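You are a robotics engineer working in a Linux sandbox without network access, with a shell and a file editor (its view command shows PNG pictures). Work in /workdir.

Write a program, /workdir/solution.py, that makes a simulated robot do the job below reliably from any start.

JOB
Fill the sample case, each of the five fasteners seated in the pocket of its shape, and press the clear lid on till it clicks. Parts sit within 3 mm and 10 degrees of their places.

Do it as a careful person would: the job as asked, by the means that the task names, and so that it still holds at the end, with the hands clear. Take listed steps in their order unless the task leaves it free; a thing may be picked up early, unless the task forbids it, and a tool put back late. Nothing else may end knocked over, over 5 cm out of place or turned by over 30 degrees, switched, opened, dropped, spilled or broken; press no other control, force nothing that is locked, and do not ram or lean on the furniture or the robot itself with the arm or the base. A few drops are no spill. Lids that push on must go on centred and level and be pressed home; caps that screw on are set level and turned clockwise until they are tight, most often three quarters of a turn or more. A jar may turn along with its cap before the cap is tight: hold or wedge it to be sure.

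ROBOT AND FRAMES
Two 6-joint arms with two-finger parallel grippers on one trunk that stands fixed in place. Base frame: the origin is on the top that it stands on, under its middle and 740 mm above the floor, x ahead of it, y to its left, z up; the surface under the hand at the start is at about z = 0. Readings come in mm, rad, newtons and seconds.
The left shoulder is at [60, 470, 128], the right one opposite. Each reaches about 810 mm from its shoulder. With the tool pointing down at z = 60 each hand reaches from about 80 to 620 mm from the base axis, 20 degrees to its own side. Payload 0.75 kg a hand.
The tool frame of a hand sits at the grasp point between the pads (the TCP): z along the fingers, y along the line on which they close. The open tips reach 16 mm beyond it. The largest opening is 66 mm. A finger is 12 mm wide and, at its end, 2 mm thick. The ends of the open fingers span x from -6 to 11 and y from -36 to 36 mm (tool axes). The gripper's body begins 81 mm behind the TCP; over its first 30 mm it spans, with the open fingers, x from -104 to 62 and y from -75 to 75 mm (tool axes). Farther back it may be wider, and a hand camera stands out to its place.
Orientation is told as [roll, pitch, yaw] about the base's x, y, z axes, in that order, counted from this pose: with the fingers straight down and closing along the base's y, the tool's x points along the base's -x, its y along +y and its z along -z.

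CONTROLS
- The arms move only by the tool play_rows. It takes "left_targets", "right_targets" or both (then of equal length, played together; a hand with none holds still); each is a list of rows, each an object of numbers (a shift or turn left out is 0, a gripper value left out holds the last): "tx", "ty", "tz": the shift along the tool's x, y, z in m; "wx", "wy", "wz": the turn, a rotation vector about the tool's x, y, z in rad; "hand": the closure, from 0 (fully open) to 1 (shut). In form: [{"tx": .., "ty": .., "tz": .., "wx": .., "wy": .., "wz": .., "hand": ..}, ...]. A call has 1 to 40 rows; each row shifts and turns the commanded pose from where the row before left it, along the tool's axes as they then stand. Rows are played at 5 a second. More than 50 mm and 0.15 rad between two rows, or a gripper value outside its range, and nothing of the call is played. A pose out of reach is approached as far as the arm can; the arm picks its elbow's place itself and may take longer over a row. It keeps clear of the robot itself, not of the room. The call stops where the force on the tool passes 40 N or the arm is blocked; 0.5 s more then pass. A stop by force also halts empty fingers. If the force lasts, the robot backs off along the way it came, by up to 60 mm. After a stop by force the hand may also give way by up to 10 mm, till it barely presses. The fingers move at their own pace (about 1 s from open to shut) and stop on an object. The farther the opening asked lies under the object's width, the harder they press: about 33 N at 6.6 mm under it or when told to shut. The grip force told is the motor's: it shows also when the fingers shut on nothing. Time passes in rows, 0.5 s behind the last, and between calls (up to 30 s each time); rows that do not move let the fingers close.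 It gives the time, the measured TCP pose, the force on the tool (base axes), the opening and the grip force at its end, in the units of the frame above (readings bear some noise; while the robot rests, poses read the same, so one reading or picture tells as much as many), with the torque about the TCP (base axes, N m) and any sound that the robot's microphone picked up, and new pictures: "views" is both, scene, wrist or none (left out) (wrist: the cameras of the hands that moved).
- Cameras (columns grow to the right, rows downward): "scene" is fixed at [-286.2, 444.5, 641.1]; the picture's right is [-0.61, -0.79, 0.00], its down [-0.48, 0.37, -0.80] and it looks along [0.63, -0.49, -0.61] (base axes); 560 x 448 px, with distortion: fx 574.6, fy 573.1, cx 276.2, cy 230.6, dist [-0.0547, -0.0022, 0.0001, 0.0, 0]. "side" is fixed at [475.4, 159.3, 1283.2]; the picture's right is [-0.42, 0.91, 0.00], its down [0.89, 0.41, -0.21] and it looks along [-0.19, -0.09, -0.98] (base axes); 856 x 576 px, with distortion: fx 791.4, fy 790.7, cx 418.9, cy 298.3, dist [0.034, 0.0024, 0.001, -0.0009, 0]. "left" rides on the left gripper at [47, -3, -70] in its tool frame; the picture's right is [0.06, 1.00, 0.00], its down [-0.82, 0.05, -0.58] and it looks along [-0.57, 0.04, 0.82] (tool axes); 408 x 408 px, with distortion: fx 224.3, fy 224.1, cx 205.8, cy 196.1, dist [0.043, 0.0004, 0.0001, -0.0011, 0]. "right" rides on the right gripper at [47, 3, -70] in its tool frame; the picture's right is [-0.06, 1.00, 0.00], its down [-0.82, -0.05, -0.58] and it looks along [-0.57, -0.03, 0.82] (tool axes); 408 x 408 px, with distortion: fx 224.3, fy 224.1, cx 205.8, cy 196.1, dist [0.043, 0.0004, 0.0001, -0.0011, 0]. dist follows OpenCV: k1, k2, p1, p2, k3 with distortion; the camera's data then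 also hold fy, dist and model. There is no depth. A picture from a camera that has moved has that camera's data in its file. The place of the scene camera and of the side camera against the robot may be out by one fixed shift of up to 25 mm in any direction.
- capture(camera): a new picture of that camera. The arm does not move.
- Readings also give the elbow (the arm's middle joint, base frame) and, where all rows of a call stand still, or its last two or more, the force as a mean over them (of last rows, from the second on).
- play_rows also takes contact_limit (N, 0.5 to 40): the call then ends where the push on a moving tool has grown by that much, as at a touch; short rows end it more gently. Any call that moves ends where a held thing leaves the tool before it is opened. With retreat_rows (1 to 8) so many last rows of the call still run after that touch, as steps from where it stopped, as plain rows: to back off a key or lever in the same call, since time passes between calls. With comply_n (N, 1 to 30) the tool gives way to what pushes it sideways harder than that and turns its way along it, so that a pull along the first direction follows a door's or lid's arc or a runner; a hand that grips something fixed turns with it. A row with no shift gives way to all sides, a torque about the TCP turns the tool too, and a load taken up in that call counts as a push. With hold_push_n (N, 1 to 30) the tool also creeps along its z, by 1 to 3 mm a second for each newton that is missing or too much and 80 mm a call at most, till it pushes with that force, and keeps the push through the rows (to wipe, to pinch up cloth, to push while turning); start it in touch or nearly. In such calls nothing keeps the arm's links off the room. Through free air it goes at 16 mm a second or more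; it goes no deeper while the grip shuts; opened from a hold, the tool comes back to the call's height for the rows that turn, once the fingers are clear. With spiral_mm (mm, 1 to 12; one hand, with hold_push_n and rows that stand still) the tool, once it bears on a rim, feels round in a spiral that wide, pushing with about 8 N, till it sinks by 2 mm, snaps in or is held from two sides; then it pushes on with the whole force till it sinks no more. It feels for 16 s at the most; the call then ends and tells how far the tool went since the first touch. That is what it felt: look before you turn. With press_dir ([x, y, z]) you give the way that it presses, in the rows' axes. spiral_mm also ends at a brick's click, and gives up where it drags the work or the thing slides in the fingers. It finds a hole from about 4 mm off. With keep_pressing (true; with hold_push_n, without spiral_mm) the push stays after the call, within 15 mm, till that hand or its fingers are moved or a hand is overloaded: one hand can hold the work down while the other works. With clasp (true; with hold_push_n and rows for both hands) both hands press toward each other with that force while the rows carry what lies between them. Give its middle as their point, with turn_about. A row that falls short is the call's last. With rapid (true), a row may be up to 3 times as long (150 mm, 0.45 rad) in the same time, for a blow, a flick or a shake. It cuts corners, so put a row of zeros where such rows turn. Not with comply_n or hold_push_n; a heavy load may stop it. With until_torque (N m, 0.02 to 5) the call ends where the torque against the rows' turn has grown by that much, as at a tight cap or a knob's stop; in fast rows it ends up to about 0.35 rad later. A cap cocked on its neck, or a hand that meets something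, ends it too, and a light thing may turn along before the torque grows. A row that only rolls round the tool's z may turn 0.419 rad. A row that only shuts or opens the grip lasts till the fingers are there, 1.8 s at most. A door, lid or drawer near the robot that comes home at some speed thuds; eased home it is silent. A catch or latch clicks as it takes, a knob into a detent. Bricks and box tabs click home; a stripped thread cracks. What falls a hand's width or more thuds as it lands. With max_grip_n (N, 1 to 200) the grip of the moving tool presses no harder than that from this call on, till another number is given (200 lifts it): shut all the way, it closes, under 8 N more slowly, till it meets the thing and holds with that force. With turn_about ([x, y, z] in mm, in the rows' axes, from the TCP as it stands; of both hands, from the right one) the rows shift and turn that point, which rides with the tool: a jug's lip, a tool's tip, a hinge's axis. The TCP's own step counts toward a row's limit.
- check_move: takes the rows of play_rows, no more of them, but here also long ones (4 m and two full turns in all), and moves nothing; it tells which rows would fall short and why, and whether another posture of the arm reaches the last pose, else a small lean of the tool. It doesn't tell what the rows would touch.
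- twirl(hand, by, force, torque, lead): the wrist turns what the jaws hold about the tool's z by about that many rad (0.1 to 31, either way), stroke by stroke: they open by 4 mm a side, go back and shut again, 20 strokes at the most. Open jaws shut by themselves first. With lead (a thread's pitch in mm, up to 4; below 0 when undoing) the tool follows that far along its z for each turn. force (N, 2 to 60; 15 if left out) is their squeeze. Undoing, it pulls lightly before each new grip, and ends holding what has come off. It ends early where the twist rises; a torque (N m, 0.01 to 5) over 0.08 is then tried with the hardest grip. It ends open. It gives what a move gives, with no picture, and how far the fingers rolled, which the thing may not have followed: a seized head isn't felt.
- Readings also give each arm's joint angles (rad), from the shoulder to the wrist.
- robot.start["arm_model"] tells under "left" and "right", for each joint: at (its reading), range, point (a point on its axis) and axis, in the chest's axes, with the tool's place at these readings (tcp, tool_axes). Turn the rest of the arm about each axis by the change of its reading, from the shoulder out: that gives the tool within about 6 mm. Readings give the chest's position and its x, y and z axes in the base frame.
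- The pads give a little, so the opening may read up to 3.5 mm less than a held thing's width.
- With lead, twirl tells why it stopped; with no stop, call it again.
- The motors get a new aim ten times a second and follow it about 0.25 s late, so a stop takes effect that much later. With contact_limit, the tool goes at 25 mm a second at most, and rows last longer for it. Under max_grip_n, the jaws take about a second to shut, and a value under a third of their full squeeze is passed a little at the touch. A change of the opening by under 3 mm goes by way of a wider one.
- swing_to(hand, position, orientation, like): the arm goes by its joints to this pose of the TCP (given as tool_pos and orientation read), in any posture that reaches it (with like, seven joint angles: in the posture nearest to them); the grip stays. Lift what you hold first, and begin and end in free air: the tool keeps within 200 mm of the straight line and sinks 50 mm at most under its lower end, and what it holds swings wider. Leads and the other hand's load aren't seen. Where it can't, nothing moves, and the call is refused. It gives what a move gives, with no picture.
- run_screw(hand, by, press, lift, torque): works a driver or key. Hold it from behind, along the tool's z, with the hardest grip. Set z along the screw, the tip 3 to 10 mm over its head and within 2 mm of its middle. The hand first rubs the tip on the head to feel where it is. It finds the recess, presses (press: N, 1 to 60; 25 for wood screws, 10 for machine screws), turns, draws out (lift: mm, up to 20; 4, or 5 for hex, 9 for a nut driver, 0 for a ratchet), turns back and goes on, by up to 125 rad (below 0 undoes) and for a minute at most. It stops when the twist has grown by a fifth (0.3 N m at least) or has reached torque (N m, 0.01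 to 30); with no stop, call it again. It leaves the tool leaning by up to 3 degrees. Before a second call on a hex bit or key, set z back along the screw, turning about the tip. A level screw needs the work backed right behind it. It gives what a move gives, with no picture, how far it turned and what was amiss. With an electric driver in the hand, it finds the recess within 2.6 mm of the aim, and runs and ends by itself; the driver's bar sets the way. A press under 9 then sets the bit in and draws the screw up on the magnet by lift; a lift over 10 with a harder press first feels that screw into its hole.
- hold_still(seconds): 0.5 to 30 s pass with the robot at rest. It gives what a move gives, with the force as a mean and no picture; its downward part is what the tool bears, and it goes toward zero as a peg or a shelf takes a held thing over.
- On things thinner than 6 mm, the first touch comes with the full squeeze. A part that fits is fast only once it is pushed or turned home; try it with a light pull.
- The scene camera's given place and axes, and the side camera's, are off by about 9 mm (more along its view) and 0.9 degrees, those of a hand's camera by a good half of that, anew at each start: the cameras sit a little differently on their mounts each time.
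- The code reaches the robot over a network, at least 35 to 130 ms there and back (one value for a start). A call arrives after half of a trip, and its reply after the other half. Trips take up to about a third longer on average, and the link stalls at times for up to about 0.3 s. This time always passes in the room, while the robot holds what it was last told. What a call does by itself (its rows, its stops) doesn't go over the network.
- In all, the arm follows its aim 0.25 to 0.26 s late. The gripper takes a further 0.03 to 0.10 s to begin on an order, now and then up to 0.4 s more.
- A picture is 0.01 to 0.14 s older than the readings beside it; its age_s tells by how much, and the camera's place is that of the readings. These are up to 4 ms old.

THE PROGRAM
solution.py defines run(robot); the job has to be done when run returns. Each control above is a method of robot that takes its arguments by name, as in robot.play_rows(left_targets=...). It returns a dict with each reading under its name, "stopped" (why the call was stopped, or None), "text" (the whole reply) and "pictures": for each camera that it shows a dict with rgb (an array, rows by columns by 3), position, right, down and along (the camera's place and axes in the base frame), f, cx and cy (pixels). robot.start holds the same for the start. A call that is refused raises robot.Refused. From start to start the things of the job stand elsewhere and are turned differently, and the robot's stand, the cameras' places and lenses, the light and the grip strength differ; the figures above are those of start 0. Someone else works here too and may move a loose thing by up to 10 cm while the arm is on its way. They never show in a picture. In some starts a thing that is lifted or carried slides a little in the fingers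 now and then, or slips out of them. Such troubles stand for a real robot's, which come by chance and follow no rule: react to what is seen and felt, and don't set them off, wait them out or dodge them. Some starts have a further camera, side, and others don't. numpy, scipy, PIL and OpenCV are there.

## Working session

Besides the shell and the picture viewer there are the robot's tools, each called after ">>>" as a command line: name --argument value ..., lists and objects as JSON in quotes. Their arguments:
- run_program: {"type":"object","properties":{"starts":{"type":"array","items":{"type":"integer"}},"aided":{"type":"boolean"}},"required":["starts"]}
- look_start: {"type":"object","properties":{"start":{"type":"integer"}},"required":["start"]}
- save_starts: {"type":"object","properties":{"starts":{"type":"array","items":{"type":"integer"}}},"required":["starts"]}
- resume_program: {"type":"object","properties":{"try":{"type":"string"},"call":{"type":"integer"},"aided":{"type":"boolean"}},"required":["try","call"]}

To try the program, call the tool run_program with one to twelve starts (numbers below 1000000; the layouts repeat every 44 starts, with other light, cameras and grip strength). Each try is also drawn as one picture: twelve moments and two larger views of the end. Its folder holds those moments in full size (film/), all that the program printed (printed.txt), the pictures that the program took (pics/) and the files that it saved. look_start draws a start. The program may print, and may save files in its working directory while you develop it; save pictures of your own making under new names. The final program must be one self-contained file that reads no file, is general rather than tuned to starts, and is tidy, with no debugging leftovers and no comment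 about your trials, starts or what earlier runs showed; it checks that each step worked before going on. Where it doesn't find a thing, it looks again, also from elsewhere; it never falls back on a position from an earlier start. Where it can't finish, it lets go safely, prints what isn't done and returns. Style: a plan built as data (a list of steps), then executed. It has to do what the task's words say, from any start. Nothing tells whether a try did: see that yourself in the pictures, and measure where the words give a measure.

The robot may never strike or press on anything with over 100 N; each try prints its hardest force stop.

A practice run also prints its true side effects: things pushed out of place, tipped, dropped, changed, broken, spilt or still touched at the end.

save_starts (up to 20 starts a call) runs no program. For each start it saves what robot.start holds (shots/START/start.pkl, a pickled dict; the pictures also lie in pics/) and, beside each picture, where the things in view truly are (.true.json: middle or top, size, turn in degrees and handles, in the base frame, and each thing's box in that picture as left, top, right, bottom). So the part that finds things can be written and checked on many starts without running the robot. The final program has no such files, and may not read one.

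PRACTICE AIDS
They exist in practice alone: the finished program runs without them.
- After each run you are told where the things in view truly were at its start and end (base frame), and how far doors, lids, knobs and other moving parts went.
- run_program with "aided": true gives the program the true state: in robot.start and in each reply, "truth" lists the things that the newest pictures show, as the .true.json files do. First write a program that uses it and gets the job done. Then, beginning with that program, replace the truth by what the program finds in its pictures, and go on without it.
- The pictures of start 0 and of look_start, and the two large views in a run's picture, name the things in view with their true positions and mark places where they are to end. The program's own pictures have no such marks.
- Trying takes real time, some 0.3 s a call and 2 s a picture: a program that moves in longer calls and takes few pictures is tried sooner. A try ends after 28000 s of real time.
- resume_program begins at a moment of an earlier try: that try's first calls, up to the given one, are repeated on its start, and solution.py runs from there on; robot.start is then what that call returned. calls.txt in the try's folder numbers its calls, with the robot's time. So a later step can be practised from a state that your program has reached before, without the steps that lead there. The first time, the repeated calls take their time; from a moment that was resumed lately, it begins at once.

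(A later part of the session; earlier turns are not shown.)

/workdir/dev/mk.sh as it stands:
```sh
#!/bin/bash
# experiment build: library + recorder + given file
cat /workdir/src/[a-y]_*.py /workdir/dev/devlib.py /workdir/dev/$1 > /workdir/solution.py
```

>>> run_program --starts '[148,149,150,151,152,153,154,155,156,157]'

```text
start 148: the program ran to its end; ended at 475 s after 412 calls; force stops 0; side effects: none; picture: runs/050_start148/film.png
truly, at the start (base frame, mm): sample case middle [376.0, 332.0, 11.0], turned -145.0 degrees; two-hole stopper middle [168.0, -12.0, 7.0], turned 87.0 degrees; ball stopper middle [189.0, 139.0, 11.0], turned -12.0 degrees; wheel stopper middle [217.0, 41.0, 7.0], turned 26.0 degrees; strap buckle middle [201.0, -115.0, 7.0], turned -107.0 degrees; cube stopper middle [228.0, 223.0, 11.0], turned -162.0 degrees; case lid middle [371.0, 125.0, 25.0], turned 178.0 degrees; leaflet middle [554.0, -480.0, 133.0], turned -90.0 degrees; dispenser foot middle [275.0, -480.0, 49.0], turned -90.0 degrees; spool middle [255.0, -650.0, 29.0], turned -90.0 degrees; scrap tray middle [285.0, -280.0, 13.0], turned -90.0 degrees; empty spool middle [365.0, -720.0, 29.0], turned -90.0 degrees; stock carton middle [595.0, 420.0, 60.0], turned -88.0 degrees; stock carton middle [605.0, 150.0, 50.0], turned -93.0 degrees
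truly, at the end (base frame, mm): sample case middle [375.0, 330.0, 11.0], turned -143.0 degrees; two-hole stopper middle [409.0, 388.0, 22.0], turned 37.0 degrees; ball stopper middle [359.0, 351.0, 26.0], turned -148.0 degrees; wheel stopper middle [310.0, 314.0, 22.0], turned -144.0 degrees; strap buckle middle [441.0, 346.0, 22.0], turned 37.0 degrees; cube stopper middle [341.0, 273.0, 26.0], turned -144.0 degrees; case lid middle [375.0, 330.0, 34.0], turned 37.0 degrees; leaflet middle [554.0, -480.0, 133.0], turned -90.0 degrees; dispenser foot middle [275.0, -480.0, 49.0], turned -90.0 degrees; stock carton middle [595.0, 420.0, 60.0], turned -88.0 degrees; scrap tray middle [285.0, -280.0, 13.0], turned -90.0 degrees; spool middle [255.0, -650.0, 29.0], turned -90.0 degrees; empty spool middle [365.0, -720.0, 29.0], turned -90.0 degrees; stock carton middle [605.0, 150.0, 50.0], turned -93.0 degrees
seat the buckle: the buckle isn't where it was
The case is filled and its lid has clicked home.

start 149: the program ran to its end; ended at 521 s after 442 calls; force stops 0; side effects: none; picture: runs/050_start149/film.png
truly, at the start (base frame, mm): sample case middle [199.0, 199.0, 11.0], turned 11.0 degrees; two-hole stopper middle [371.0, -131.0, 7.0], turned -152.0 degrees; ball stopper middle [423.0, 191.0, 11.0], turned 173.0 degrees; wheel stopper middle [275.0, 351.0, 7.0], turned 10.0 degrees; strap buckle middle [207.0, 37.0, 7.0], turned -106.0 degrees; cube stopper middle [420.0, 328.0, 11.0], turned -147.0 degrees; case lid middle [440.0, 52.0, 25.0], turned 112.0 degrees; scrap tray middle [335.0, -280.0, 13.0], turned -90.0 degrees; stock carton middle [655.0, 150.0, 50.0], turned -93.0 degrees; stock carton middle [645.0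, 420.0, 60.0], turned -88.0 degrees
truly, at the end (base frame, mm): sample case middle [199.0, 199.0, 11.0], turned 11.0 degrees; two-hole stopper middle [143.0, 161.0, 22.0], turned -168.0 degrees; ball stopper middle [204.0, 175.0, 26.0], turned -127.0 degrees; wheel stopper middle [265.0, 186.0, 22.0], turned 10.0 degrees; strap buckle middle [133.0, 213.0, 22.0], turned -169.0 degrees; cube stopper middle [254.0, 237.0, 26.0], turned 11.0 degrees; case lid middle [199.0, 199.0, 34.0], turned 11.0 degrees; dispenser foot middle [325.0, -480.0, 49.0], turned -90.0 degrees; scrap tray middle [335.0, -280.0, 13.0], turned -90.0 degrees; leaflet middle [604.0, -480.0, 133.0], turned -90.0 degrees; spool middle [305.0, -650.0, 29.0], turned -90.0 degrees; stock carton middle [645.0, 420.0, 60.0], turned -88.0 degrees; empty spool middle [415.0, -720.0, 29.0], turned -90.0 degrees; stock carton middle [655.0, 150.0, 50.0], turned -93.0 degrees
The case is filled and its lid has clicked home.

start 150: the program ran to its end; ended at 611 s after 499 calls; force stops 0; side effects: none; picture: runs/050_start150/film.png
truly, at the start (base frame, mm): sample case middle [139.0, 262.0, 11.0], turned -164.0 degrees; two-hole stopper middle [213.0, 52.0, 7.0], turned -84.0 degrees; ball stopper middle [326.0, 142.0, 11.0], turned -47.0 degrees; wheel stopper middle [426.0, 257.0, 7.0], turned -65.0 degrees; strap buckle middle [305.0, 4.0, 7.0], turned -151.0 degrees; cube stopper middle [324.0, 233.0, 11.0], turned -1.0 degrees; case lid middle [481.0, 29.0, 25.0], turned 51.0 degrees; leaflet middle [554.0, -380.0, 133.0], turned -90.0 degrees; empty spool middle [365.0, -620.0, 29.0], turned -90.0 degrees; spool middle [255.0, -550.0, 29.0], turned -90.0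 degrees; dispenser foot middle [275.0, -380.0, 49.0], turned -90.0 degrees; stock carton middle [595.0, 520.0, 60.0], turned -88.0 degrees; scrap tray middle [285.0, -180.0, 13.0], turned -90.0 degrees; stock carton middle [605.0, 250.0, 50.0], turned -93.0 degrees
truly, at the end (base frame, mm): sample case middle [139.0, 262.0, 11.0], turned -164.0 degrees; two-hole stopper middle [192.0, 304.0, 22.0], turned -165.0 degrees; ball stopper middle [132.0, 288.0, 26.0], turned -155.0 degrees; wheel stopper middle [73.0, 270.0, 22.0], turned -164.0 degrees; strap buckle middle [206.0, 254.0, 22.0], turned 16.0 degrees; cube stopper middle [86.0, 220.0, 26.0], turned 16.0 degrees; case lid middle [139.0, 262.0, 34.0], turned 16.0 degrees; leaflet middle [554.0, -380.0, 133.0], turned -90.0 degrees; dispenser foot middle [275.0, -380.0, 49.0], turned -90.0 degrees; spool middle [255.0, -550.0, 29.0], turned -90.0 degrees; empty spool middle [365.0, -620.0, 29.0], turned -90.0 degrees; stock carton middle [595.0, 520.0, 60.0], turned -88.0 degrees; stock carton middle [605.0, 250.0, 50.0], turned -93.0 degrees; scrap tray middle [285.0, -180.0, 13.0], turned -90.0 degrees
The case is filled and its lid has clicked home.

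start 151: the program ran to its end; ended at 510 s after 413 calls; force stops 0; side effects: none; picture: runs/050_start151/film.png
truly, at the start (base frame, mm): sample case middle [218.0, 88.0, 11.0], turned -62.0 degrees; two-hole stopper middle [394.0, 16.0, 7.0], turned -174.0 degrees; ball stopper middle [531.0, 13.0, 11.0], turned 163.0 degrees; wheel stopper middle [398.0, 392.0, 7.0], turned 40.0 degrees; strap buckle middle [323.0, -137.0, 7.0], turned 77.0 degrees; cube stopper middle [292.0, 357.0, 11.0], turned 0.0 degrees; case lid middle [422.0, 165.0, 25.0], turned -107.0 degrees; scrap tray middle [335.0, -280.0, 13.0], turned -90.0 degrees; stock carton middle [655.0, 150.0, 50.0], turned -93.0 degrees
truly, at the end (base frame, mm): sample case middle [216.0, 95.0, 11.0], turned -62.0 degrees; two-hole stopper middle [164.0, 137.0, 22.0], turned -61.0 degrees; ball stopper middle [194.0, 83.0, 26.0], turned -112.0 degrees; wheel stopper middle [223.0, 29.0, 22.0], turned -62.0 degrees; strap buckle middle [210.0, 162.0, 22.0], turned -62.0 degrees; cube stopper middle [269.0, 53.0, 26.0], turned 119.0 degrees; case lid middle [216.0, 95.0, 34.0], turned 118.0 degrees; dispenser foot middle [325.0, -480.0, 49.0], turned -90.0 degrees; scrap tray middle [335.0, -280.0, 13.0], turned -90.0 degrees; leaflet middle [604.0, -480.0, 133.0], turned -90.0 degrees; spool middle [305.0, -650.0, 29.0], turned -90.0 degrees; stock carton middle [645.0, 420.0, 60.0], turned -88.0 degrees; empty spool middle [415.0, -720.0, 29.0], turned -90.0 degrees; stock carton middle [655.0, 150.0, 50.0], turned -93.0 degrees
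The case is filled and its lid has clicked home.

start 152: the program ran to its end; ended at 483 s after 389 calls; force stops 0; side effects: none; picture: runs/050_start152/film.png
truly, at the start (base frame, mm): sample case middle [164.0, 203.0, 11.0], turned -176.0 degrees; two-hole stopper middle [336.0, -31.0, 7.0], turned 35.0 degrees; ball stopper middle [41.0, 101.0, 11.0], turned -40.0 degrees; wheel stopper middle [194.0, 51.0, 7.0], turned -25.0 degrees; strap buckle middle [468.0, 28.0, 7.0], turned 8.0 degrees; cube stopper middle [244.0, 381.0, 11.0], turned 79.0 degrees; case lid middle [361.0, 228.0, 25.0], turned -84.0 degrees; leaflet middle [554.0, -380.0, 133.0], turned -90.0 degrees; empty spool middle [365.0, -620.0, 29.0], turned -90.0 degrees; spool middle [255.0, -550.0, 29.0], turned -90.0 degrees; dispenser foot middle [275.0, -380.0, 49.0], turned -90.0 degrees; stock carton middle [595.0, 520.0, 60.0], turned -88.0 degrees; scrap tray middle [285.0, -180.0, 13.0], turned -90.0 degrees; stock carton middle [605.0, 250.0, 50.0], turned -93.0 degrees
truly, at the end (base frame, mm): sample case middle [163.0, 206.0, 11.0], turned -176.0 degrees; two-hole stopper middle [222.0, 237.0, 22.0], turned 4.0 degrees; ball stopper middle [159.0, 232.0, 26.0], turned -156.0 degrees; wheel stopper middle [99.0, 227.0, 22.0], turned -176.0 degrees; strap buckle middle [227.0, 185.0, 22.0], turned -176.0 degrees; cube stopper middle [103.0, 175.0, 26.0], turned 5.0 degrees; case lid middle [163.0, 206.0, 34.0], turned 5.0 degrees; leaflet middle [554.0, -380.0, 133.0], turned -90.0 degrees; dispenser foot middle [275.0, -380.0, 49.0], turned -90.0 degrees; spool middle [255.0, -550.0, 29.0], turned -90.0 degrees; empty spool middle [365.0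, -620.0, 29.0], turned -90.0 degrees; stock carton middle [595.0, 520.0, 60.0], turned -88.0 degrees; stock carton middle [605.0, 250.0, 50.0], turned -93.0 degrees; scrap tray middle [285.0, -180.0, 13.0], turned -90.0 degrees
The case is filled and its lid has clicked home.

start 153: the program ran to its end; ended at 628 s after 505 calls; force stops 0; side effects: none; picture: runs/050_start153/film.png
truly, at the start (base frame, mm): sample case middle [362.0, 127.0, 11.0], turned -151.0 degrees; two-hole stopper middle [521.0, 109.0, 7.0], turned -120.0 degrees; ball stopper middle [283.0, -37.0, 11.0], turned 128.0 degrees; wheel stopper middle [154.0, 228.0, 7.0], turned 134.0 degrees; strap buckle middle [183.0, 47.0, 7.0], turned 102.0 degrees; cube stopper middle [473.0, 313.0, 11.0], turned 104.0 degrees; case lid middle [335.0, 363.0, 25.0], turned 35.0 degrees; dispenser foot middle [325.0, -480.0, 49.0], turned -90.0 degrees; leaflet middle [604.0, -480.0, 133.0], turned -90.0 degrees; spool middle [305.0, -650.0, 29.0], turned -90.0 degrees; scrap tray middle [335.0, -280.0, 13.0], turned -90.0 degrees; empty spool middle [415.0, -720.0, 29.0], turned -90.0 degrees; stock carton middle [645.0, 420.0, 60.0], turned -88.0 degrees
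truly, at the end (base frame, mm): sample case middle [361.0, 129.0, 11.0], turned -149.0 degrees; two-hole stopper middle [401.0, 184.0, 22.0], turned -149.0 degrees; ball stopper middle [346.0, 152.0, 26.0], turned -70.0 degrees; wheel stopper middle [294.0, 120.0, 22.0], turned -149.0 degrees; strap buckle middle [428.0, 139.0, 22.0], turned 31.0 degrees; cube stopper middle [321.0, 76.0, 26.0], turned -60.0 degrees; case lid middle [361.0, 129.0, 34.0], turned -149.0 degrees; dispenser foot middle [325.0, -480.0, 49.0], turned -90.0 degrees; scrap tray middle [335.0, -280.0, 13.0], turned -90.0 degrees; leaflet middle [604.0, -480.0, 133.0], turned -90.0 degrees; spool middle [305.0, -650.0, 29.0], turned -90.0 degrees; stock carton middle [645.0, 420.0, 60.0], turned -88.0 degrees; empty spool middle [415.0, -720.0, 29.0], turned -90.0 degrees; stock carton middle [655.0, 150.0, 50.0], turned -93.0 degrees
check the filling: not seated: ball
The case is filled and its lid has clicked home.

start 154: the program ran to its end; ended at 551 s after 418 calls; force stops 0; side effects: none; picture: runs/050_start154/film.png
truly, at the start (base frame, mm): sample case middle [202.0, 106.0, 11.0], turned -179.0 degrees; two-hole stopper middle [364.0, -136.0, 7.0], turned -32.0 degrees; ball stopper middle [345.0, -63.0, 11.0], turned 96.0 degrees; wheel stopper middle [173.0, 227.0, 7.0], turned -24.0 degrees; strap buckle middle [243.0, -133.0, 7.0], turned -138.0 degrees; cube stopper middle [399.0, 22.0, 11.0], turned -28.0 degrees; case lid middle [417.0, 256.0, 25.0], turned -76.0 degrees; scrap tray middle [335.0, -280.0, 13.0], turned -90.0 degrees; stock carton middle [655.0, 150.0, 50.0], turned -93.0 degrees; stock carton middle [645.0, 420.0,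 60.0], turned -88.0 degrees; dispenser foot middle [325.0, -480.0, 49.0], turned -90.0 degrees
truly, at the end (base frame, mm): sample case middle [202.0, 106.0, 11.0], turned -179.0 degrees; two-hole stopper middle [263.0, 133.0, 22.0], turned -179.0 degrees; ball stopper middle [201.0, 133.0, 26.0], turned -25.0 degrees; wheel stopper middle [140.0, 132.0, 22.0], turned -179.0 degrees; strap buckle middle [264.0, 81.0, 22.0], turned -179.0 degrees; cube stopper middle [140.0, 80.0, 26.0], turned -179.0 degrees; case lid middle [202.0, 106.0, 34.0], turned 1.0 degrees; dispenser foot middle [325.0, -480.0, 49.0], turned -90.0 degrees; scrap tray middle [335.0, -280.0, 13.0], turned -90.0 degrees; leaflet middle [604.0, -480.0, 133.0], turned -90.0 degrees; spool middle [305.0, -650.0, 29.0], turned -90.0 degrees; stock carton middle [645.0, 420.0, 60.0], turned -88.0 degrees; empty spool middle [415.0, -720.0, 29.0], turned -90.0 degrees; stock carton middle [655.0, 150.0, 50.0], turned -93.0 degrees
The case is filled and its lid has clicked home.

start 155: the program ran to its end; ended at 469 s after 388 calls; force stops 0; side effects: none; picture: runs/050_start155/film.png
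truly, at the start (base frame, mm): sample case middle [194.0, 275.0, 11.0], turned 165.0 degrees; two-hole stopper middle [528.0, 286.0, 7.0], turned -165.0 degrees; ball stopper middle [172.0, 37.0, 11.0], turned 118.0 degrees; wheel stopper middle [177.0, 118.0, 7.0], turned -39.0 degrees; strap buckle middle [243.0, 35.0, 7.0], turned 124.0 degrees; cube stopper middle [494.0, 205.0, 11.0], turned 95.0 degrees; case lid middle [386.0, 6.0, 25.0], turned -84.0 degrees; dispenser foot middle [325.0, -430.0, 49.0], turned -90.0 degrees; spool middle [305.0, -600.0, 29.0], turned -90.0 degrees; leaflet middle [604.0, -430.0, 133.0], turned -90.0 degrees; empty spool middle [415.0, -670.0, 29.0], turned -90.0 degrees; scrap tray middle [335.0, -230.0, 13.0], turned -90.0 degrees; stock carton middle [645.0, 470.0, 60.0], turned -88.0 degrees
truly, at the end (base frame, mm): sample case middle [192.0, 277.0, 11.0], turned 164.0 degrees; two-hole stopper middle [259.0, 285.0, 22.0], turned 164.0 degrees; ball stopper middle [199.0, 303.0, 26.0], turned -50.0 degrees; wheel stopper middle [140.0, 319.0, 22.0], turned 165.0 degrees; strap buckle middle [245.0, 236.0, 22.0], turned -16.0 degrees; cube stopper middle [125.0, 269.0, 26.0], turned -106.0 degrees; case lid middle [192.0, 277.0, 34.0], turned 165.0 degrees; dispenser foot middle [325.0, -430.0, 49.0], turned -90.0 degrees; leaflet middle [604.0, -430.0, 133.0], turned -90.0 degrees; spool middle [305.0, -600.0, 29.0], turned -90.0 degrees; scrap tray middle [335.0, -230.0, 13.0], turned -90.0 degrees; empty spool middle [415.0, -670.0, 29.0], turned -90.0 degrees; stock carton middle [645.0, 470.0, 60.0], turned -88.0 degrees; stock carton middle [655.0, 200.0, 50.0], turned -93.0 degrees
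The case is filled and its lid has clicked home.

start 156: the program ran to its end; ended at 517 s after 425 calls; force stops 0; side effects: none; picture: runs/050_start156/film.png
truly, at the start (base frame, mm): sample case middle [193.0, 166.0, 11.0], turned 96.0 degrees; two-hole stopper middle [422.0, -65.0, 7.0], turned -101.0 degrees; ball stopper middle [218.0, -80.0, 11.0], turned 82.0 degrees; wheel stopper middle [350.0, 238.0, 7.0], turned 64.0 degrees; strap buckle middle [298.0, -71.0, 7.0], turned 17.0 degrees; cube stopper middle [431.0, 223.0, 11.0], turned 92.0 degrees; case lid middle [436.0, 99.0, 25.0], turned -11.0 degrees; scrap tray middle [335.0, -230.0, 13.0], turned -90.0 degrees; stock carton middle [655.0, 200.0, 50.0], turned -93.0 degrees; stock carton middle [645.0, 470.0, 60.0], turned -88.0 degrees; dispenser foot middle [325.0, -430.0, 49.0], turned -90.0 degrees
truly, at the end (base frame, mm): sample case middle [193.0, 167.0, 11.0], turned 96.0 degrees; two-hole stopper middle [225.0, 108.0, 22.0], turned -83.0 degrees; ball stopper middle [220.0, 171.0, 26.0], turned -30.0 degrees; wheel stopper middle [211.0, 232.0, 22.0], turned 96.0 degrees; strap buckle middle [174.0, 103.0, 22.0], turned 96.0 degrees; cube stopper middle [160.0, 227.0, 26.0], turned 6.0 degrees; case lid middle [193.0, 167.0, 34.0], turned 96.0 degrees; dispenser foot middle [325.0, -430.0, 49.0], turned -90.0 degrees; leaflet middle [604.0, -430.0, 133.0], turned -90.0 degrees; spool middle [305.0, -600.0, 29.0], turned -90.0 degrees; scrap tray middle [335.0, -230.0, 13.0], turned -90.0 degrees; stock carton middle [645.0, 470.0, 60.0], turned -88.0 degrees; empty spool middle [415.0, -670.0, 29.0], turned -90.0 degrees; stock carton middle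 [655.0, 200.0, 50.0], turned -93.0 degrees
The case is filled and its lid has clicked home.

start 157: the program ran to its end; ended at 896 s after 654 calls; force stops 3, the hardest at 46 N; side effects: none; picture: runs/050_start157/film.png
truly, at the start (base frame, mm): sample case middle [57.0, 156.0, 11.0], turned -174.0 degrees; two-hole stopper middle [113.0, 22.0, 7.0], turned 54.0 degrees; ball stopper middle [265.0, 158.0, 11.0], turned 162.0 degrees; wheel stopper middle [197.0, 322.0, 7.0], turned 86.0 degrees; strap buckle middle [327.0, -36.0, 7.0], turned -150.0 degrees; cube stopper middle [262.0, 315.0, 11.0], turned 38.0 degrees; case lid middle [388.0, 176.0, 25.0], turned 76.0 degrees; leaflet middle [504.0, -430.0, 133.0], turned -90.0 degrees; dispenser foot middle [225.0, -430.0, 49.0], turned -90.0 degrees; empty spool middle [315.0, -670.0, 29.0], turned -90.0 degrees; spool middle [205.0, -600.0, 29.0], turned -90.0 degrees; scrap tray middle [235.0, -230.0, 13.0], turned -90.0 degrees; stock carton middle [545.0, 470.0, 60.0], turned -88.0 degrees; stock carton middle [555.0, 200.0, 50.0], turned -93.0 degrees
truly, at the end (base frame, mm): sample case middle [56.0, 156.0, 11.0], turned -173.0 degrees; two-hole stopper middle [114.0, 190.0, 22.0], turned 7.0 degrees; ball stopper middle [53.0, 182.0, 26.0], turned -16.0 degrees; wheel stopper middle [-9.0, 175.0, 22.0], turned -172.0 degrees; strap buckle middle [121.0, 139.0, 22.0], turned -173.0 degrees; cube stopper middle [-2.0, 122.0, 26.0], turned 7.0 degrees; case lid middle [56.0, 156.0, 34.0], turned -173.0 degrees; leaflet middle [554.0, -427.0, 133.0], turned -90.0 degrees; stock carton middle [545.0, 470.0, 60.0], turned -88.0 degrees; dispenser foot middle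 [225.0, -430.0, 49.0], turned -90.0 degrees; spool middle [205.0, -600.0, 29.0], turned -90.0 degrees; stock carton middle [555.0, 200.0, 50.0], turned -93.0 degrees; scrap tray middle [235.0, -230.0, 13.0], turned -90.0 degrees; empty spool middle [315.0, -670.0, 29.0], turned -90.0 degrees
find the things: stopped in row 11 (right hand): the force on the tool passed its limit at 46 N (the readings are from after the stop); the commanded pose is now the measured one
find the things: stopped in row 12 (right hand): the force on the tool passed its limit at 40 N (the readings are from after the stop); the commanded pose is now the measured one
find the things: stopped in row 12 (right hand): the force on the tool passed its limit at 40 N (the readings are from after the stop); the commanded pose is now the measured one
seat the buckle: the case isn't where it was
The case is filled and its lid has clicked home.
```

View /workdir/runs/050_start157/film.png

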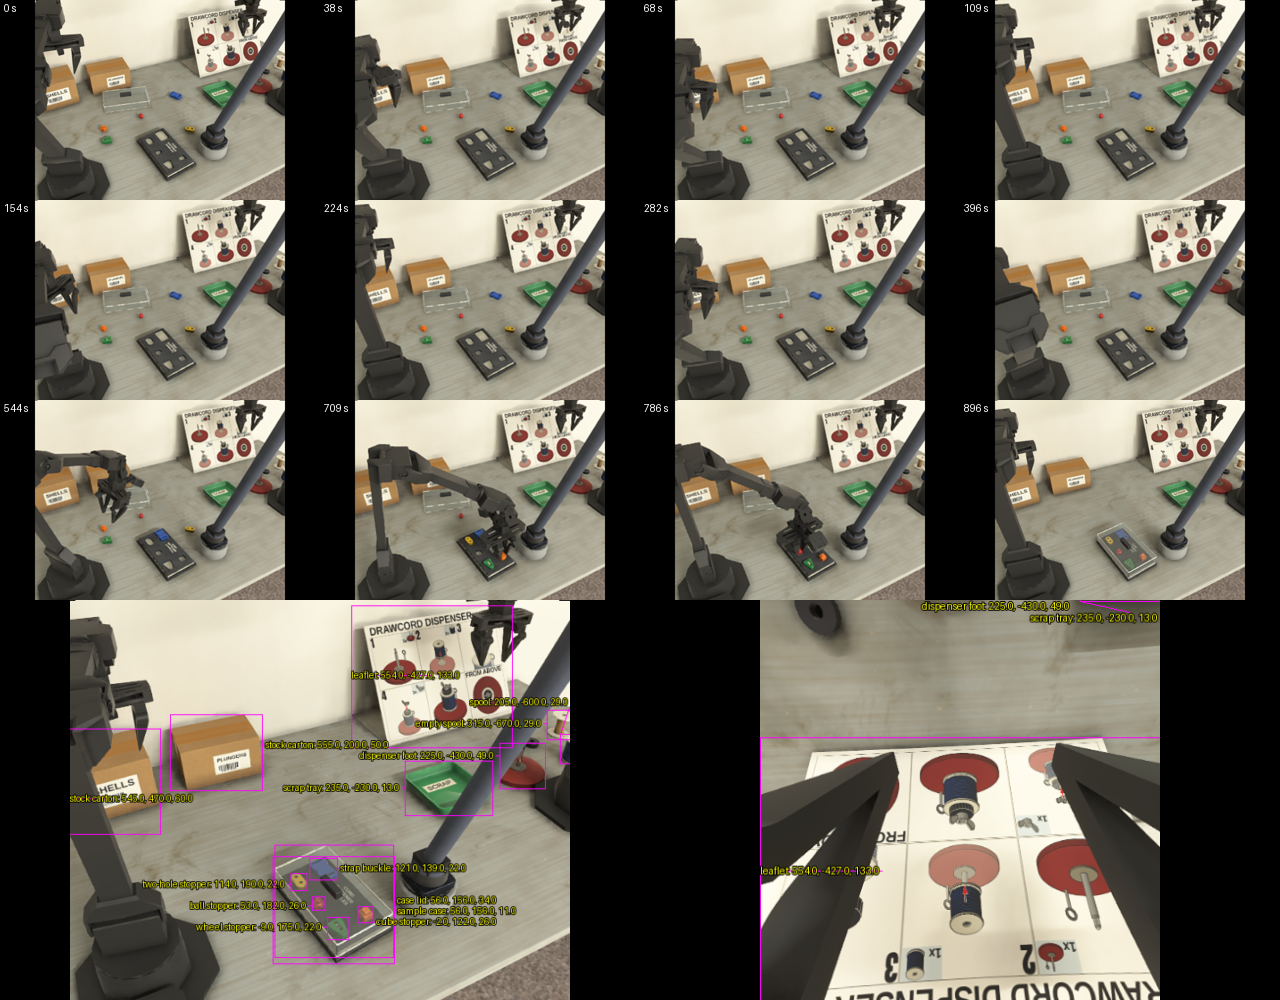

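```bash
cd /workdir; sed -n 1,90p runs/050_start157/calls.txt | awk '{printf "%s:%s:%s ", $1,$2,substr($4,1,1)}'; echo; ls runs/050_start157/pics | grep png | head -40 | tr '\n' ' '; ls runs/050_start157/film; cat dev/mont.py | head -30; ls -d runs/*start25 runs/*start113; cat runs/050_start157/pics/000_right.json
```

```text
1:0.2:c 2:2.4:p 3:3.1:p 4:5.1:c 5:7.9:p 6:8.7:p 7:9.6:c 8:14.0:p 9:14.8:p 10:15.7:c 11:17.3:p 12:18.1:p 13:21.7:p 14:21.8:c 15:26.4:p 16:27.1:p 17:33.1:p 18:33.1:c 19:38.1:p 20:38.9:p 21:39.5:c 22:45.7:p 23:46.5:p 24:47.2:c 25:53.4:p 26:54.2:p 27:54.7:c 28:60.9:p 29:61.7:p 30:62.3:c 31:64.5:p 32:65.3:p 33:65.9:c 34:68.0:p 35:68.8:p 36:69.4:c 37:75.0:p 38:75.7:p 39:76.4:c 40:78.8:p 41:79.6:p 42:80.3:c 43:82.5:p 44:83.3:p 45:84.1:c 46:87.0:p 47:87.8:p 48:88.6:c 49:93.2:p 50:93.9:p 51:94.5:c 52:95.9:p 53:96.6:p 54:97.5:c 55:101.3:p 56:102.1:p 57:102.9:c 58:105.1:p 59:105.8:p 60:108.6:p 61:108.7:c 62:110.7:p 63:111.4:p 64:112.3:c 65:115.0:p 66:117.1:p 67:117.2:c 68:119.6:p 69:120.4:p 70:121.4:c 71:124.2:p 72:125.0:p 73:125.9:c 74:130.5:p 75:131.3:p 76:132.2:c 77:133.8:p 78:134.5:p 79:135.7:c 80:137.1:p 81:137.8:p 82:138.6:c 83:144.6:p 84:145.3:p 85:145.9:c 86:152.1:p 87:152.9:p 88:153.6:c 89:159.8:p 90:160.6:p 
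000_left.png 000_right.png 000_scene.png 000_side.png 003_left.png 007_left.png 011_left.png 014_left.png 019_right.png 026_left.png 030_left.png 034_left.png 038_left.png 041_left.png 045_left.png 049_left.png 052_left.png 056_left.png 060_left.png 064_left.png 067_left.png 071_left.png 074_left.png 079_right.png 086_left.png 090_left.png 094_left.png 097_left.png 100_left.png 104_left.png 108_left.png 112_left.png 116_left.png 119_left.png 122_left.png 126_left.png 129_left.png 132_left.png 136_left.png 139_left.png 00_0s.png
01_38s.png
02_68s.png
03_109s.png
04_154s.png
05_224s.png
06_282s.png
07_396s.png
08_544s.png
09_709s.png
10_786s.png
11_896s.png
import sys, cv2, numpy as np
def mont(files, cols, out, scale=1.0, labels=None):
    ims=[cv2.imread(f) if isinstance(f,str) else f for f in files]
    ims=[cv2.resize(i,None,fx=scale,fy=scale,interpolation=cv2.INTER_AREA if scale<1 else cv2.INTER_CUBIC) for i in ims]
    h=max(i.shape[0] for i in ims); w=max(i.shape[1] for i in ims)
    rows=(len(ims)+cols-1)//cols
    M=np.zeros((rows*h,cols*w,3),np.uint8)
    for k,i in enumerate(ims):
        r,c=divmod(k,cols); M[r*h:r*h+i.shape[0],c*w:c*w+i.shape[1]]=i
        if labels: cv2.putText(M,str(labels[k]),(c*w+4,r*h+16),0,0.5,(0,255,255),1)
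    cv2.imwrite(out,M)
if __name__=='__main__':
    mont(sys.argv[4:],int(sys.argv[2]),sys.argv[1],float(sys.argv[3]),[f.split('/')[-3]+'/'+f.split('/')[-1][:-4] if f.count('/')>1 else f for f in sys.argv[4:]])
runs/033_start25
runs/039_start25
runs/047_start113
{"position": [349.5, -467.4, 274.6], "right": [0.0588, 0.9982, -0.0031], "down": [0.8245, -0.0468, 0.5639], "along": [0.5628, -0.0358, -0.8259], "f": 224.3, "cx": 205.8, "cy": 196.1, "fy": 224.1, "dist": [0.043, 0.0004, 0.0001, -0.0011, 0], "model": "radial", "age_s": 0.105}
```

```bash
cd /workdir; cat dev/log.py; cat dev/devlib.py; python dev/mont.py view/m.png 4 0.8 runs/050_start157/pics/000_right.png runs/050_start157/pics/019_right.png runs/050_start157/pics/079_right.png runs/050_start157/pics/000_scene.png runs/050_start157/film/00_0s.png runs/050_start157/film/01_38s.png runs/050_start157/film/03_109s.png runs/050_start157/film/04_154s.png; ls runs/050_start157/pics | grep right.png | tr '\n' ' '; for f in runs/050_start157/pics/*right.json; do echo $f; cut -c1-150 $f; echo; done
```

```text
_run=run
def run(robot):
    import builtins
    R=Rec(robot); out=open('exp.txt','w'); t0=time.process_time()
    def P(*a): builtins.print(len(R.log),*a,file=out,flush=True)
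    np.set_printoptions(precision=2,suppress=True,linewidth=170,formatter={'float':lambda v:'%5.2f'%v})
    def vec(v): return np.r_[v[:3],v[3:]/DEG]
    def xy(T): return '(%.0f,%.0f,%.0f,%.0f°%s)'%(T[0,3],T[1,3],T[2,3],yaw_of(T)/DEG,'' if stands(T) else ' TILT %.0f'%(tilt_of(T)/DEG))
    fits=[]; cur={}; saved=[]
    def wrap_(cls,name):
        def deco(f):
            o=getattr(cls,name); saved.append((cls,name,o)); setattr(cls,name,lambda *a,**k:f(o,*a,**k))
        return deco
    @wrap_(Bench,'fit')
    def _(o,J,name,*a,**k):
        f=o(J,name,*a,**k)
        if f.share>.4: R.notes.append(dict(i=len(R.log),name=name,T=f.T,share=f.share,guess=a[1],cov=a[2],pose=a[0].pose,hidden=np.packbits(a[0].hidden),seated=dict(J.seated),loads=[(x.load,x.mount@x.load_pose) for x in J.arms if x.load]))
        fits.append('%s %.2f/%d'%(name[:4],f.share,f.good)); return f
    @wrap_(Job,'sight')
    def _(o,J,arm):
        fits.clear(); pl=cur.get('p'); b=vec(J.offset(arm,pl)) if pl is not None else ''; lp=arm.load_pose
        try: o(J,arm)
        finally: P('    sight',b,vec(J.offset(arm,pl)) if pl is not None and arm.load and 'case' in J.poses else 'slid %s'%vec(to_vector(inv(lp)@arm.load_pose)),'F%.0f'%arm.force[2],'tips %.1f'%J.tips_over(arm) if arm.load else '',*fits[:6])
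    @wrap_(Job,'enter')
    def _(o,J,arm,place):
        cur['p']=place
        try: o(J,arm,place)
        finally: cur.clear()
    @wrap_(Job,'pick')
    def _(o,J,name,hold):
        fits.clear(); P('  pick',name,hold.arm.hand,xy(J.poses[name]),'lean %.0f'%(tilt_of(hold.tool@pose(DOWN))/DEG),'r %.0f'%hold.arm.radius(J.poses[name]),'t=%.0f'%R.last['time'])
        try: o(J,name,hold)
        finally: P('    opening %.1f'%hold.arm.opening,'tips %.1f'%J.tips_over(hold.arm) if hold.arm.load else '','skew %.0f'%(hold.skew/DEG),'w %.0f'%hold.width,*fits[-6:])
    @wrap_(Job,'see_seat')
    def _(o,J,name,*a):
        pl=J.seated[name]; r=o(J,name,*a); f=lastfit[0]; P('    seat',name,r,'%.2f/%d'%(f.share,f.good),vec(to_vector(inv(pl)@J.seated[name]))[[0,1,5]] if r else ''); return r
    lastfit=[None]; ofp=fit_pose
    def fp(*a,**k): lastfit[0]=ofp(*a,**k); return lastfit[0]
    globals()['fit_pose']=fp
    @wrap_(Arm,'feel_round')
    def _(o,arm,pt,r):
        z=arm.tool[2,3]; F=arm.force[2]; o(arm,pt,r); P('    feel %.1f F %.0f -> %.0f dz %.1f'%(r,F,arm.force[2],arm.tool[2,3]-z))
    @wrap_(Job,'draw_case')
    def _(o,J,by):
        P('  draw case',xy(J.poses['case']),by[:2,3]); o(J,by)
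    @wrap_(Job,'set_down')
    def _(o,J,arm):
        n=arm.load; o(J,arm); P('  set down',n,xy(J.poses[n]))
    @wrap_(Bench,'find')
    def _(o,J,name,*a):
        fits.clear(); n=len(R.log); b=xy(J.poses[name]) if name in J.poses else None
        try: return o(J,name,*a)
        finally: P('  find',name,b,xy(J.poses[name]) if name in J.poses else None,'calls',len(R.log)-n,*fits[-5:])
    @wrap_(Arm,'read')
    def _(o,arm,reply):
        o(arm,reply); x=[l for l in reply.get('text','').split('\n') if l.startswith(('heard','stopped'))]
        if x and reply is not R.start: P('  !',x,arm.tool[:3,3],arm.force)
    def pr(*a): P('>>',*a); builtins.print(*a)
    globals()['print']=pr
    try: _run(R)
    finally:
        P('cpu %.0f'%(time.process_time()-t0)); R.save()
        for c,n,o in saved: setattr(c,n,o)
        globals()['fit_pose']=ofp
import pickle, time
class Rec:
    """Records every call and reply (pictures without pixels) for offline replay."""
    def __init__(s,robot):
        s.robot=robot; s.start=robot.start; s.Refused=robot.Refused; s.log=[]; s.notes=[]; s.last=robot.start; s.truth={}
        s.note_truth(robot.start)
    def note_truth(s,r):
        for t in r.get('truth') or []: s.truth[t['name']]=t
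    def __getattr__(s,name):
        def call(**kw):
            try: r=getattr(s.robot,name)(**kw)
            except s.Refused as e:
                s.log.append((name,kw,str(e))); raise
            s.log.append((name,kw,dict(r))); s.note_truth(r)
            if 'time' in r: s.last=r
            return r
        return call
    def save(s):
        pickle.dump(dict(start=dict(s.start),log=s.log,notes=s.notes),open('rec.pkl','wb'))
TN={'sample case':'case','two-hole stopper':'two-hole','ball stopper':'ball','wheel stopper':'wheel','strap buckle':'buckle','cube stopper':'cube','case lid':'lid'}
def vs_truth(rec,poses):
    out=[]
    for k,t in rec.truth.items():
        n=TN.get(k)
        if n:
            if n not in poses: out.append(n+':none'); continue
            T=poses[n]; out.append('%s:(%.0f,%.0f,%.0f°)'%(n,T[0,3]-t['centre'][0],T[1,3]-t['centre'][1],wrap(yaw_of(T)-t['yaw']*DEG,PERIODS[n] or .01)/DEG))
    return ' '.join(sorted(out))
000_right.png 019_right.png 079_right.png 154_right.png 225_right.png runs/050_start157/pics/000_right.json
{"position": [349.5, -467.4, 274.6], "right": [0.0588, 0.9982, -0.0031], "down": [0.8245, -0.0468, 0.5639], "along": [0.5628, -0.0358, -0.8259], "f": 

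runs/050_start157/pics/019_right.json
{"position": [338.2, -127.4, 389.2], "right": [0.9775, -0.2108, -0.0043], "down": [-0.1958, -0.9151, 0.3523], "along": [-0.0783, -0.3435, -0.9359], "f

runs/050_start157/pics/079_right.json
{"position": [436.4, -189.0, 206.6], "right": [0.1445, 0.9894, 0.0164], "down": [0.4145, -0.0756, 0.907], "along": [0.8985, -0.1243, -0.421], "f": 224

runs/050_start157/pics/154_right.json
{"position": [494.8, -305.8, 256.9], "right": [-0.2971, 0.9547, 0.0122], "down": [0.6015, 0.1772, 0.7789], "along": [0.7416, 0.2388, -0.627], "f": 224

runs/050_start157/pics/225_right.json
{"position": [493.1, -306.2, 254.7], "right": [-0.2821, 0.9592, 0.0185], "down": [0.6113, 0.1648, 0.7739], "along": [0.7393, 0.2297, -0.6329], "f": 22
```

View /workdir/view/m.png

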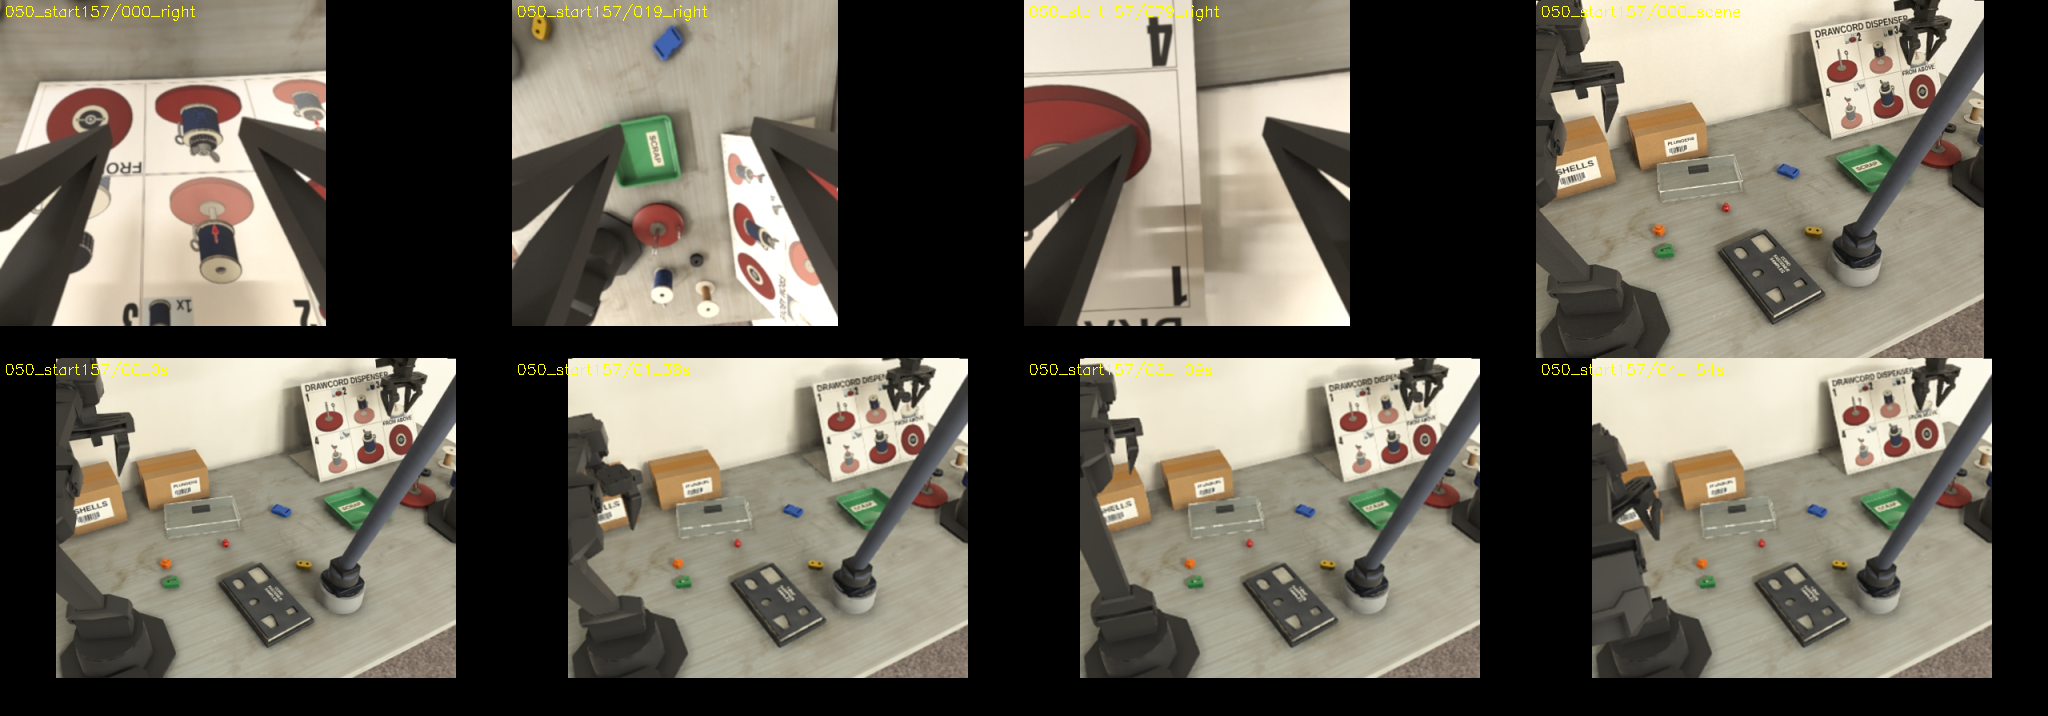

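```bash
cd /workdir; bash dev/mk.sh log.py
```

```text
(no output)
```

>>> run_program --starts '[157]' --aided true

```text
start 157: the program ran to its end; ended at 637 s after 509 calls; force stops 0; side effects: cord feed leaflet was pushed out of place; picture: runs/051_start157/film.png
truly, at the start (base frame, mm): sample case middle [57.0, 156.0, 11.0], turned -174.0 degrees; two-hole stopper middle [113.0, 22.0, 7.0], turned 54.0 degrees; ball stopper middle [265.0, 158.0, 11.0], turned 162.0 degrees; wheel stopper middle [197.0, 322.0, 7.0], turned 86.0 degrees; strap buckle middle [327.0, -36.0, 7.0], turned -150.0 degrees; cube stopper middle [262.0, 315.0, 11.0], turned 38.0 degrees; case lid middle [388.0, 176.0, 25.0], turned 76.0 degrees; leaflet middle [504.0, -430.0, 133.0], turned -90.0 degrees; dispenser foot middle [225.0, -430.0, 49.0], turned -90.0 degrees; empty spool middle [315.0, -670.0, 29.0], turned -90.0 degrees; spool middle [205.0, -600.0, 29.0], turned -90.0 degrees; scrap tray middle [235.0, -230.0, 13.0], turned -90.0 degrees; stock carton middle [545.0, 470.0, 60.0], turned -88.0 degrees; stock carton middle [555.0, 200.0, 50.0], turned -93.0 degrees
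truly, at the end (base frame, mm): sample case middle [58.0, 156.0, 11.0], turned -174.0 degrees; two-hole stopper middle [117.0, 189.0, 22.0], turned -175.0 degrees; ball stopper middle [54.0, 183.0, 26.0], turned 0.0 degrees; wheel stopper middle [-6.0, 176.0, 22.0], turned -174.0 degrees; strap buckle middle [122.0, 137.0, 22.0], turned -174.0 degrees; cube stopper middle [-1.0, 124.0, 26.0], turned 6.0 degrees; case lid middle [58.0, 156.0, 34.0], turned -174.0 degrees; leaflet middle [554.0, -414.0, 133.0], turned -90.0 degrees; stock carton middle [545.0, 470.0, 60.0], turned -88.0 degrees; dispenser foot middle [225.0, -430.0, 49.0], turned -90.0 degrees; spool middle [205.0, -600.0, 29.0], turned -90.0 degrees; scrap tray middle [235.0, -230.0, 13.0], turned -90.0 degrees; empty spool middle [315.0, -670.0, 29.0], turned -90.0 degrees; stock carton middle [555.0, 200.0, 50.0], turned -93.0 degrees
seat the buckle: the case isn't where it was
The case is filled and its lid has clicked home.
```

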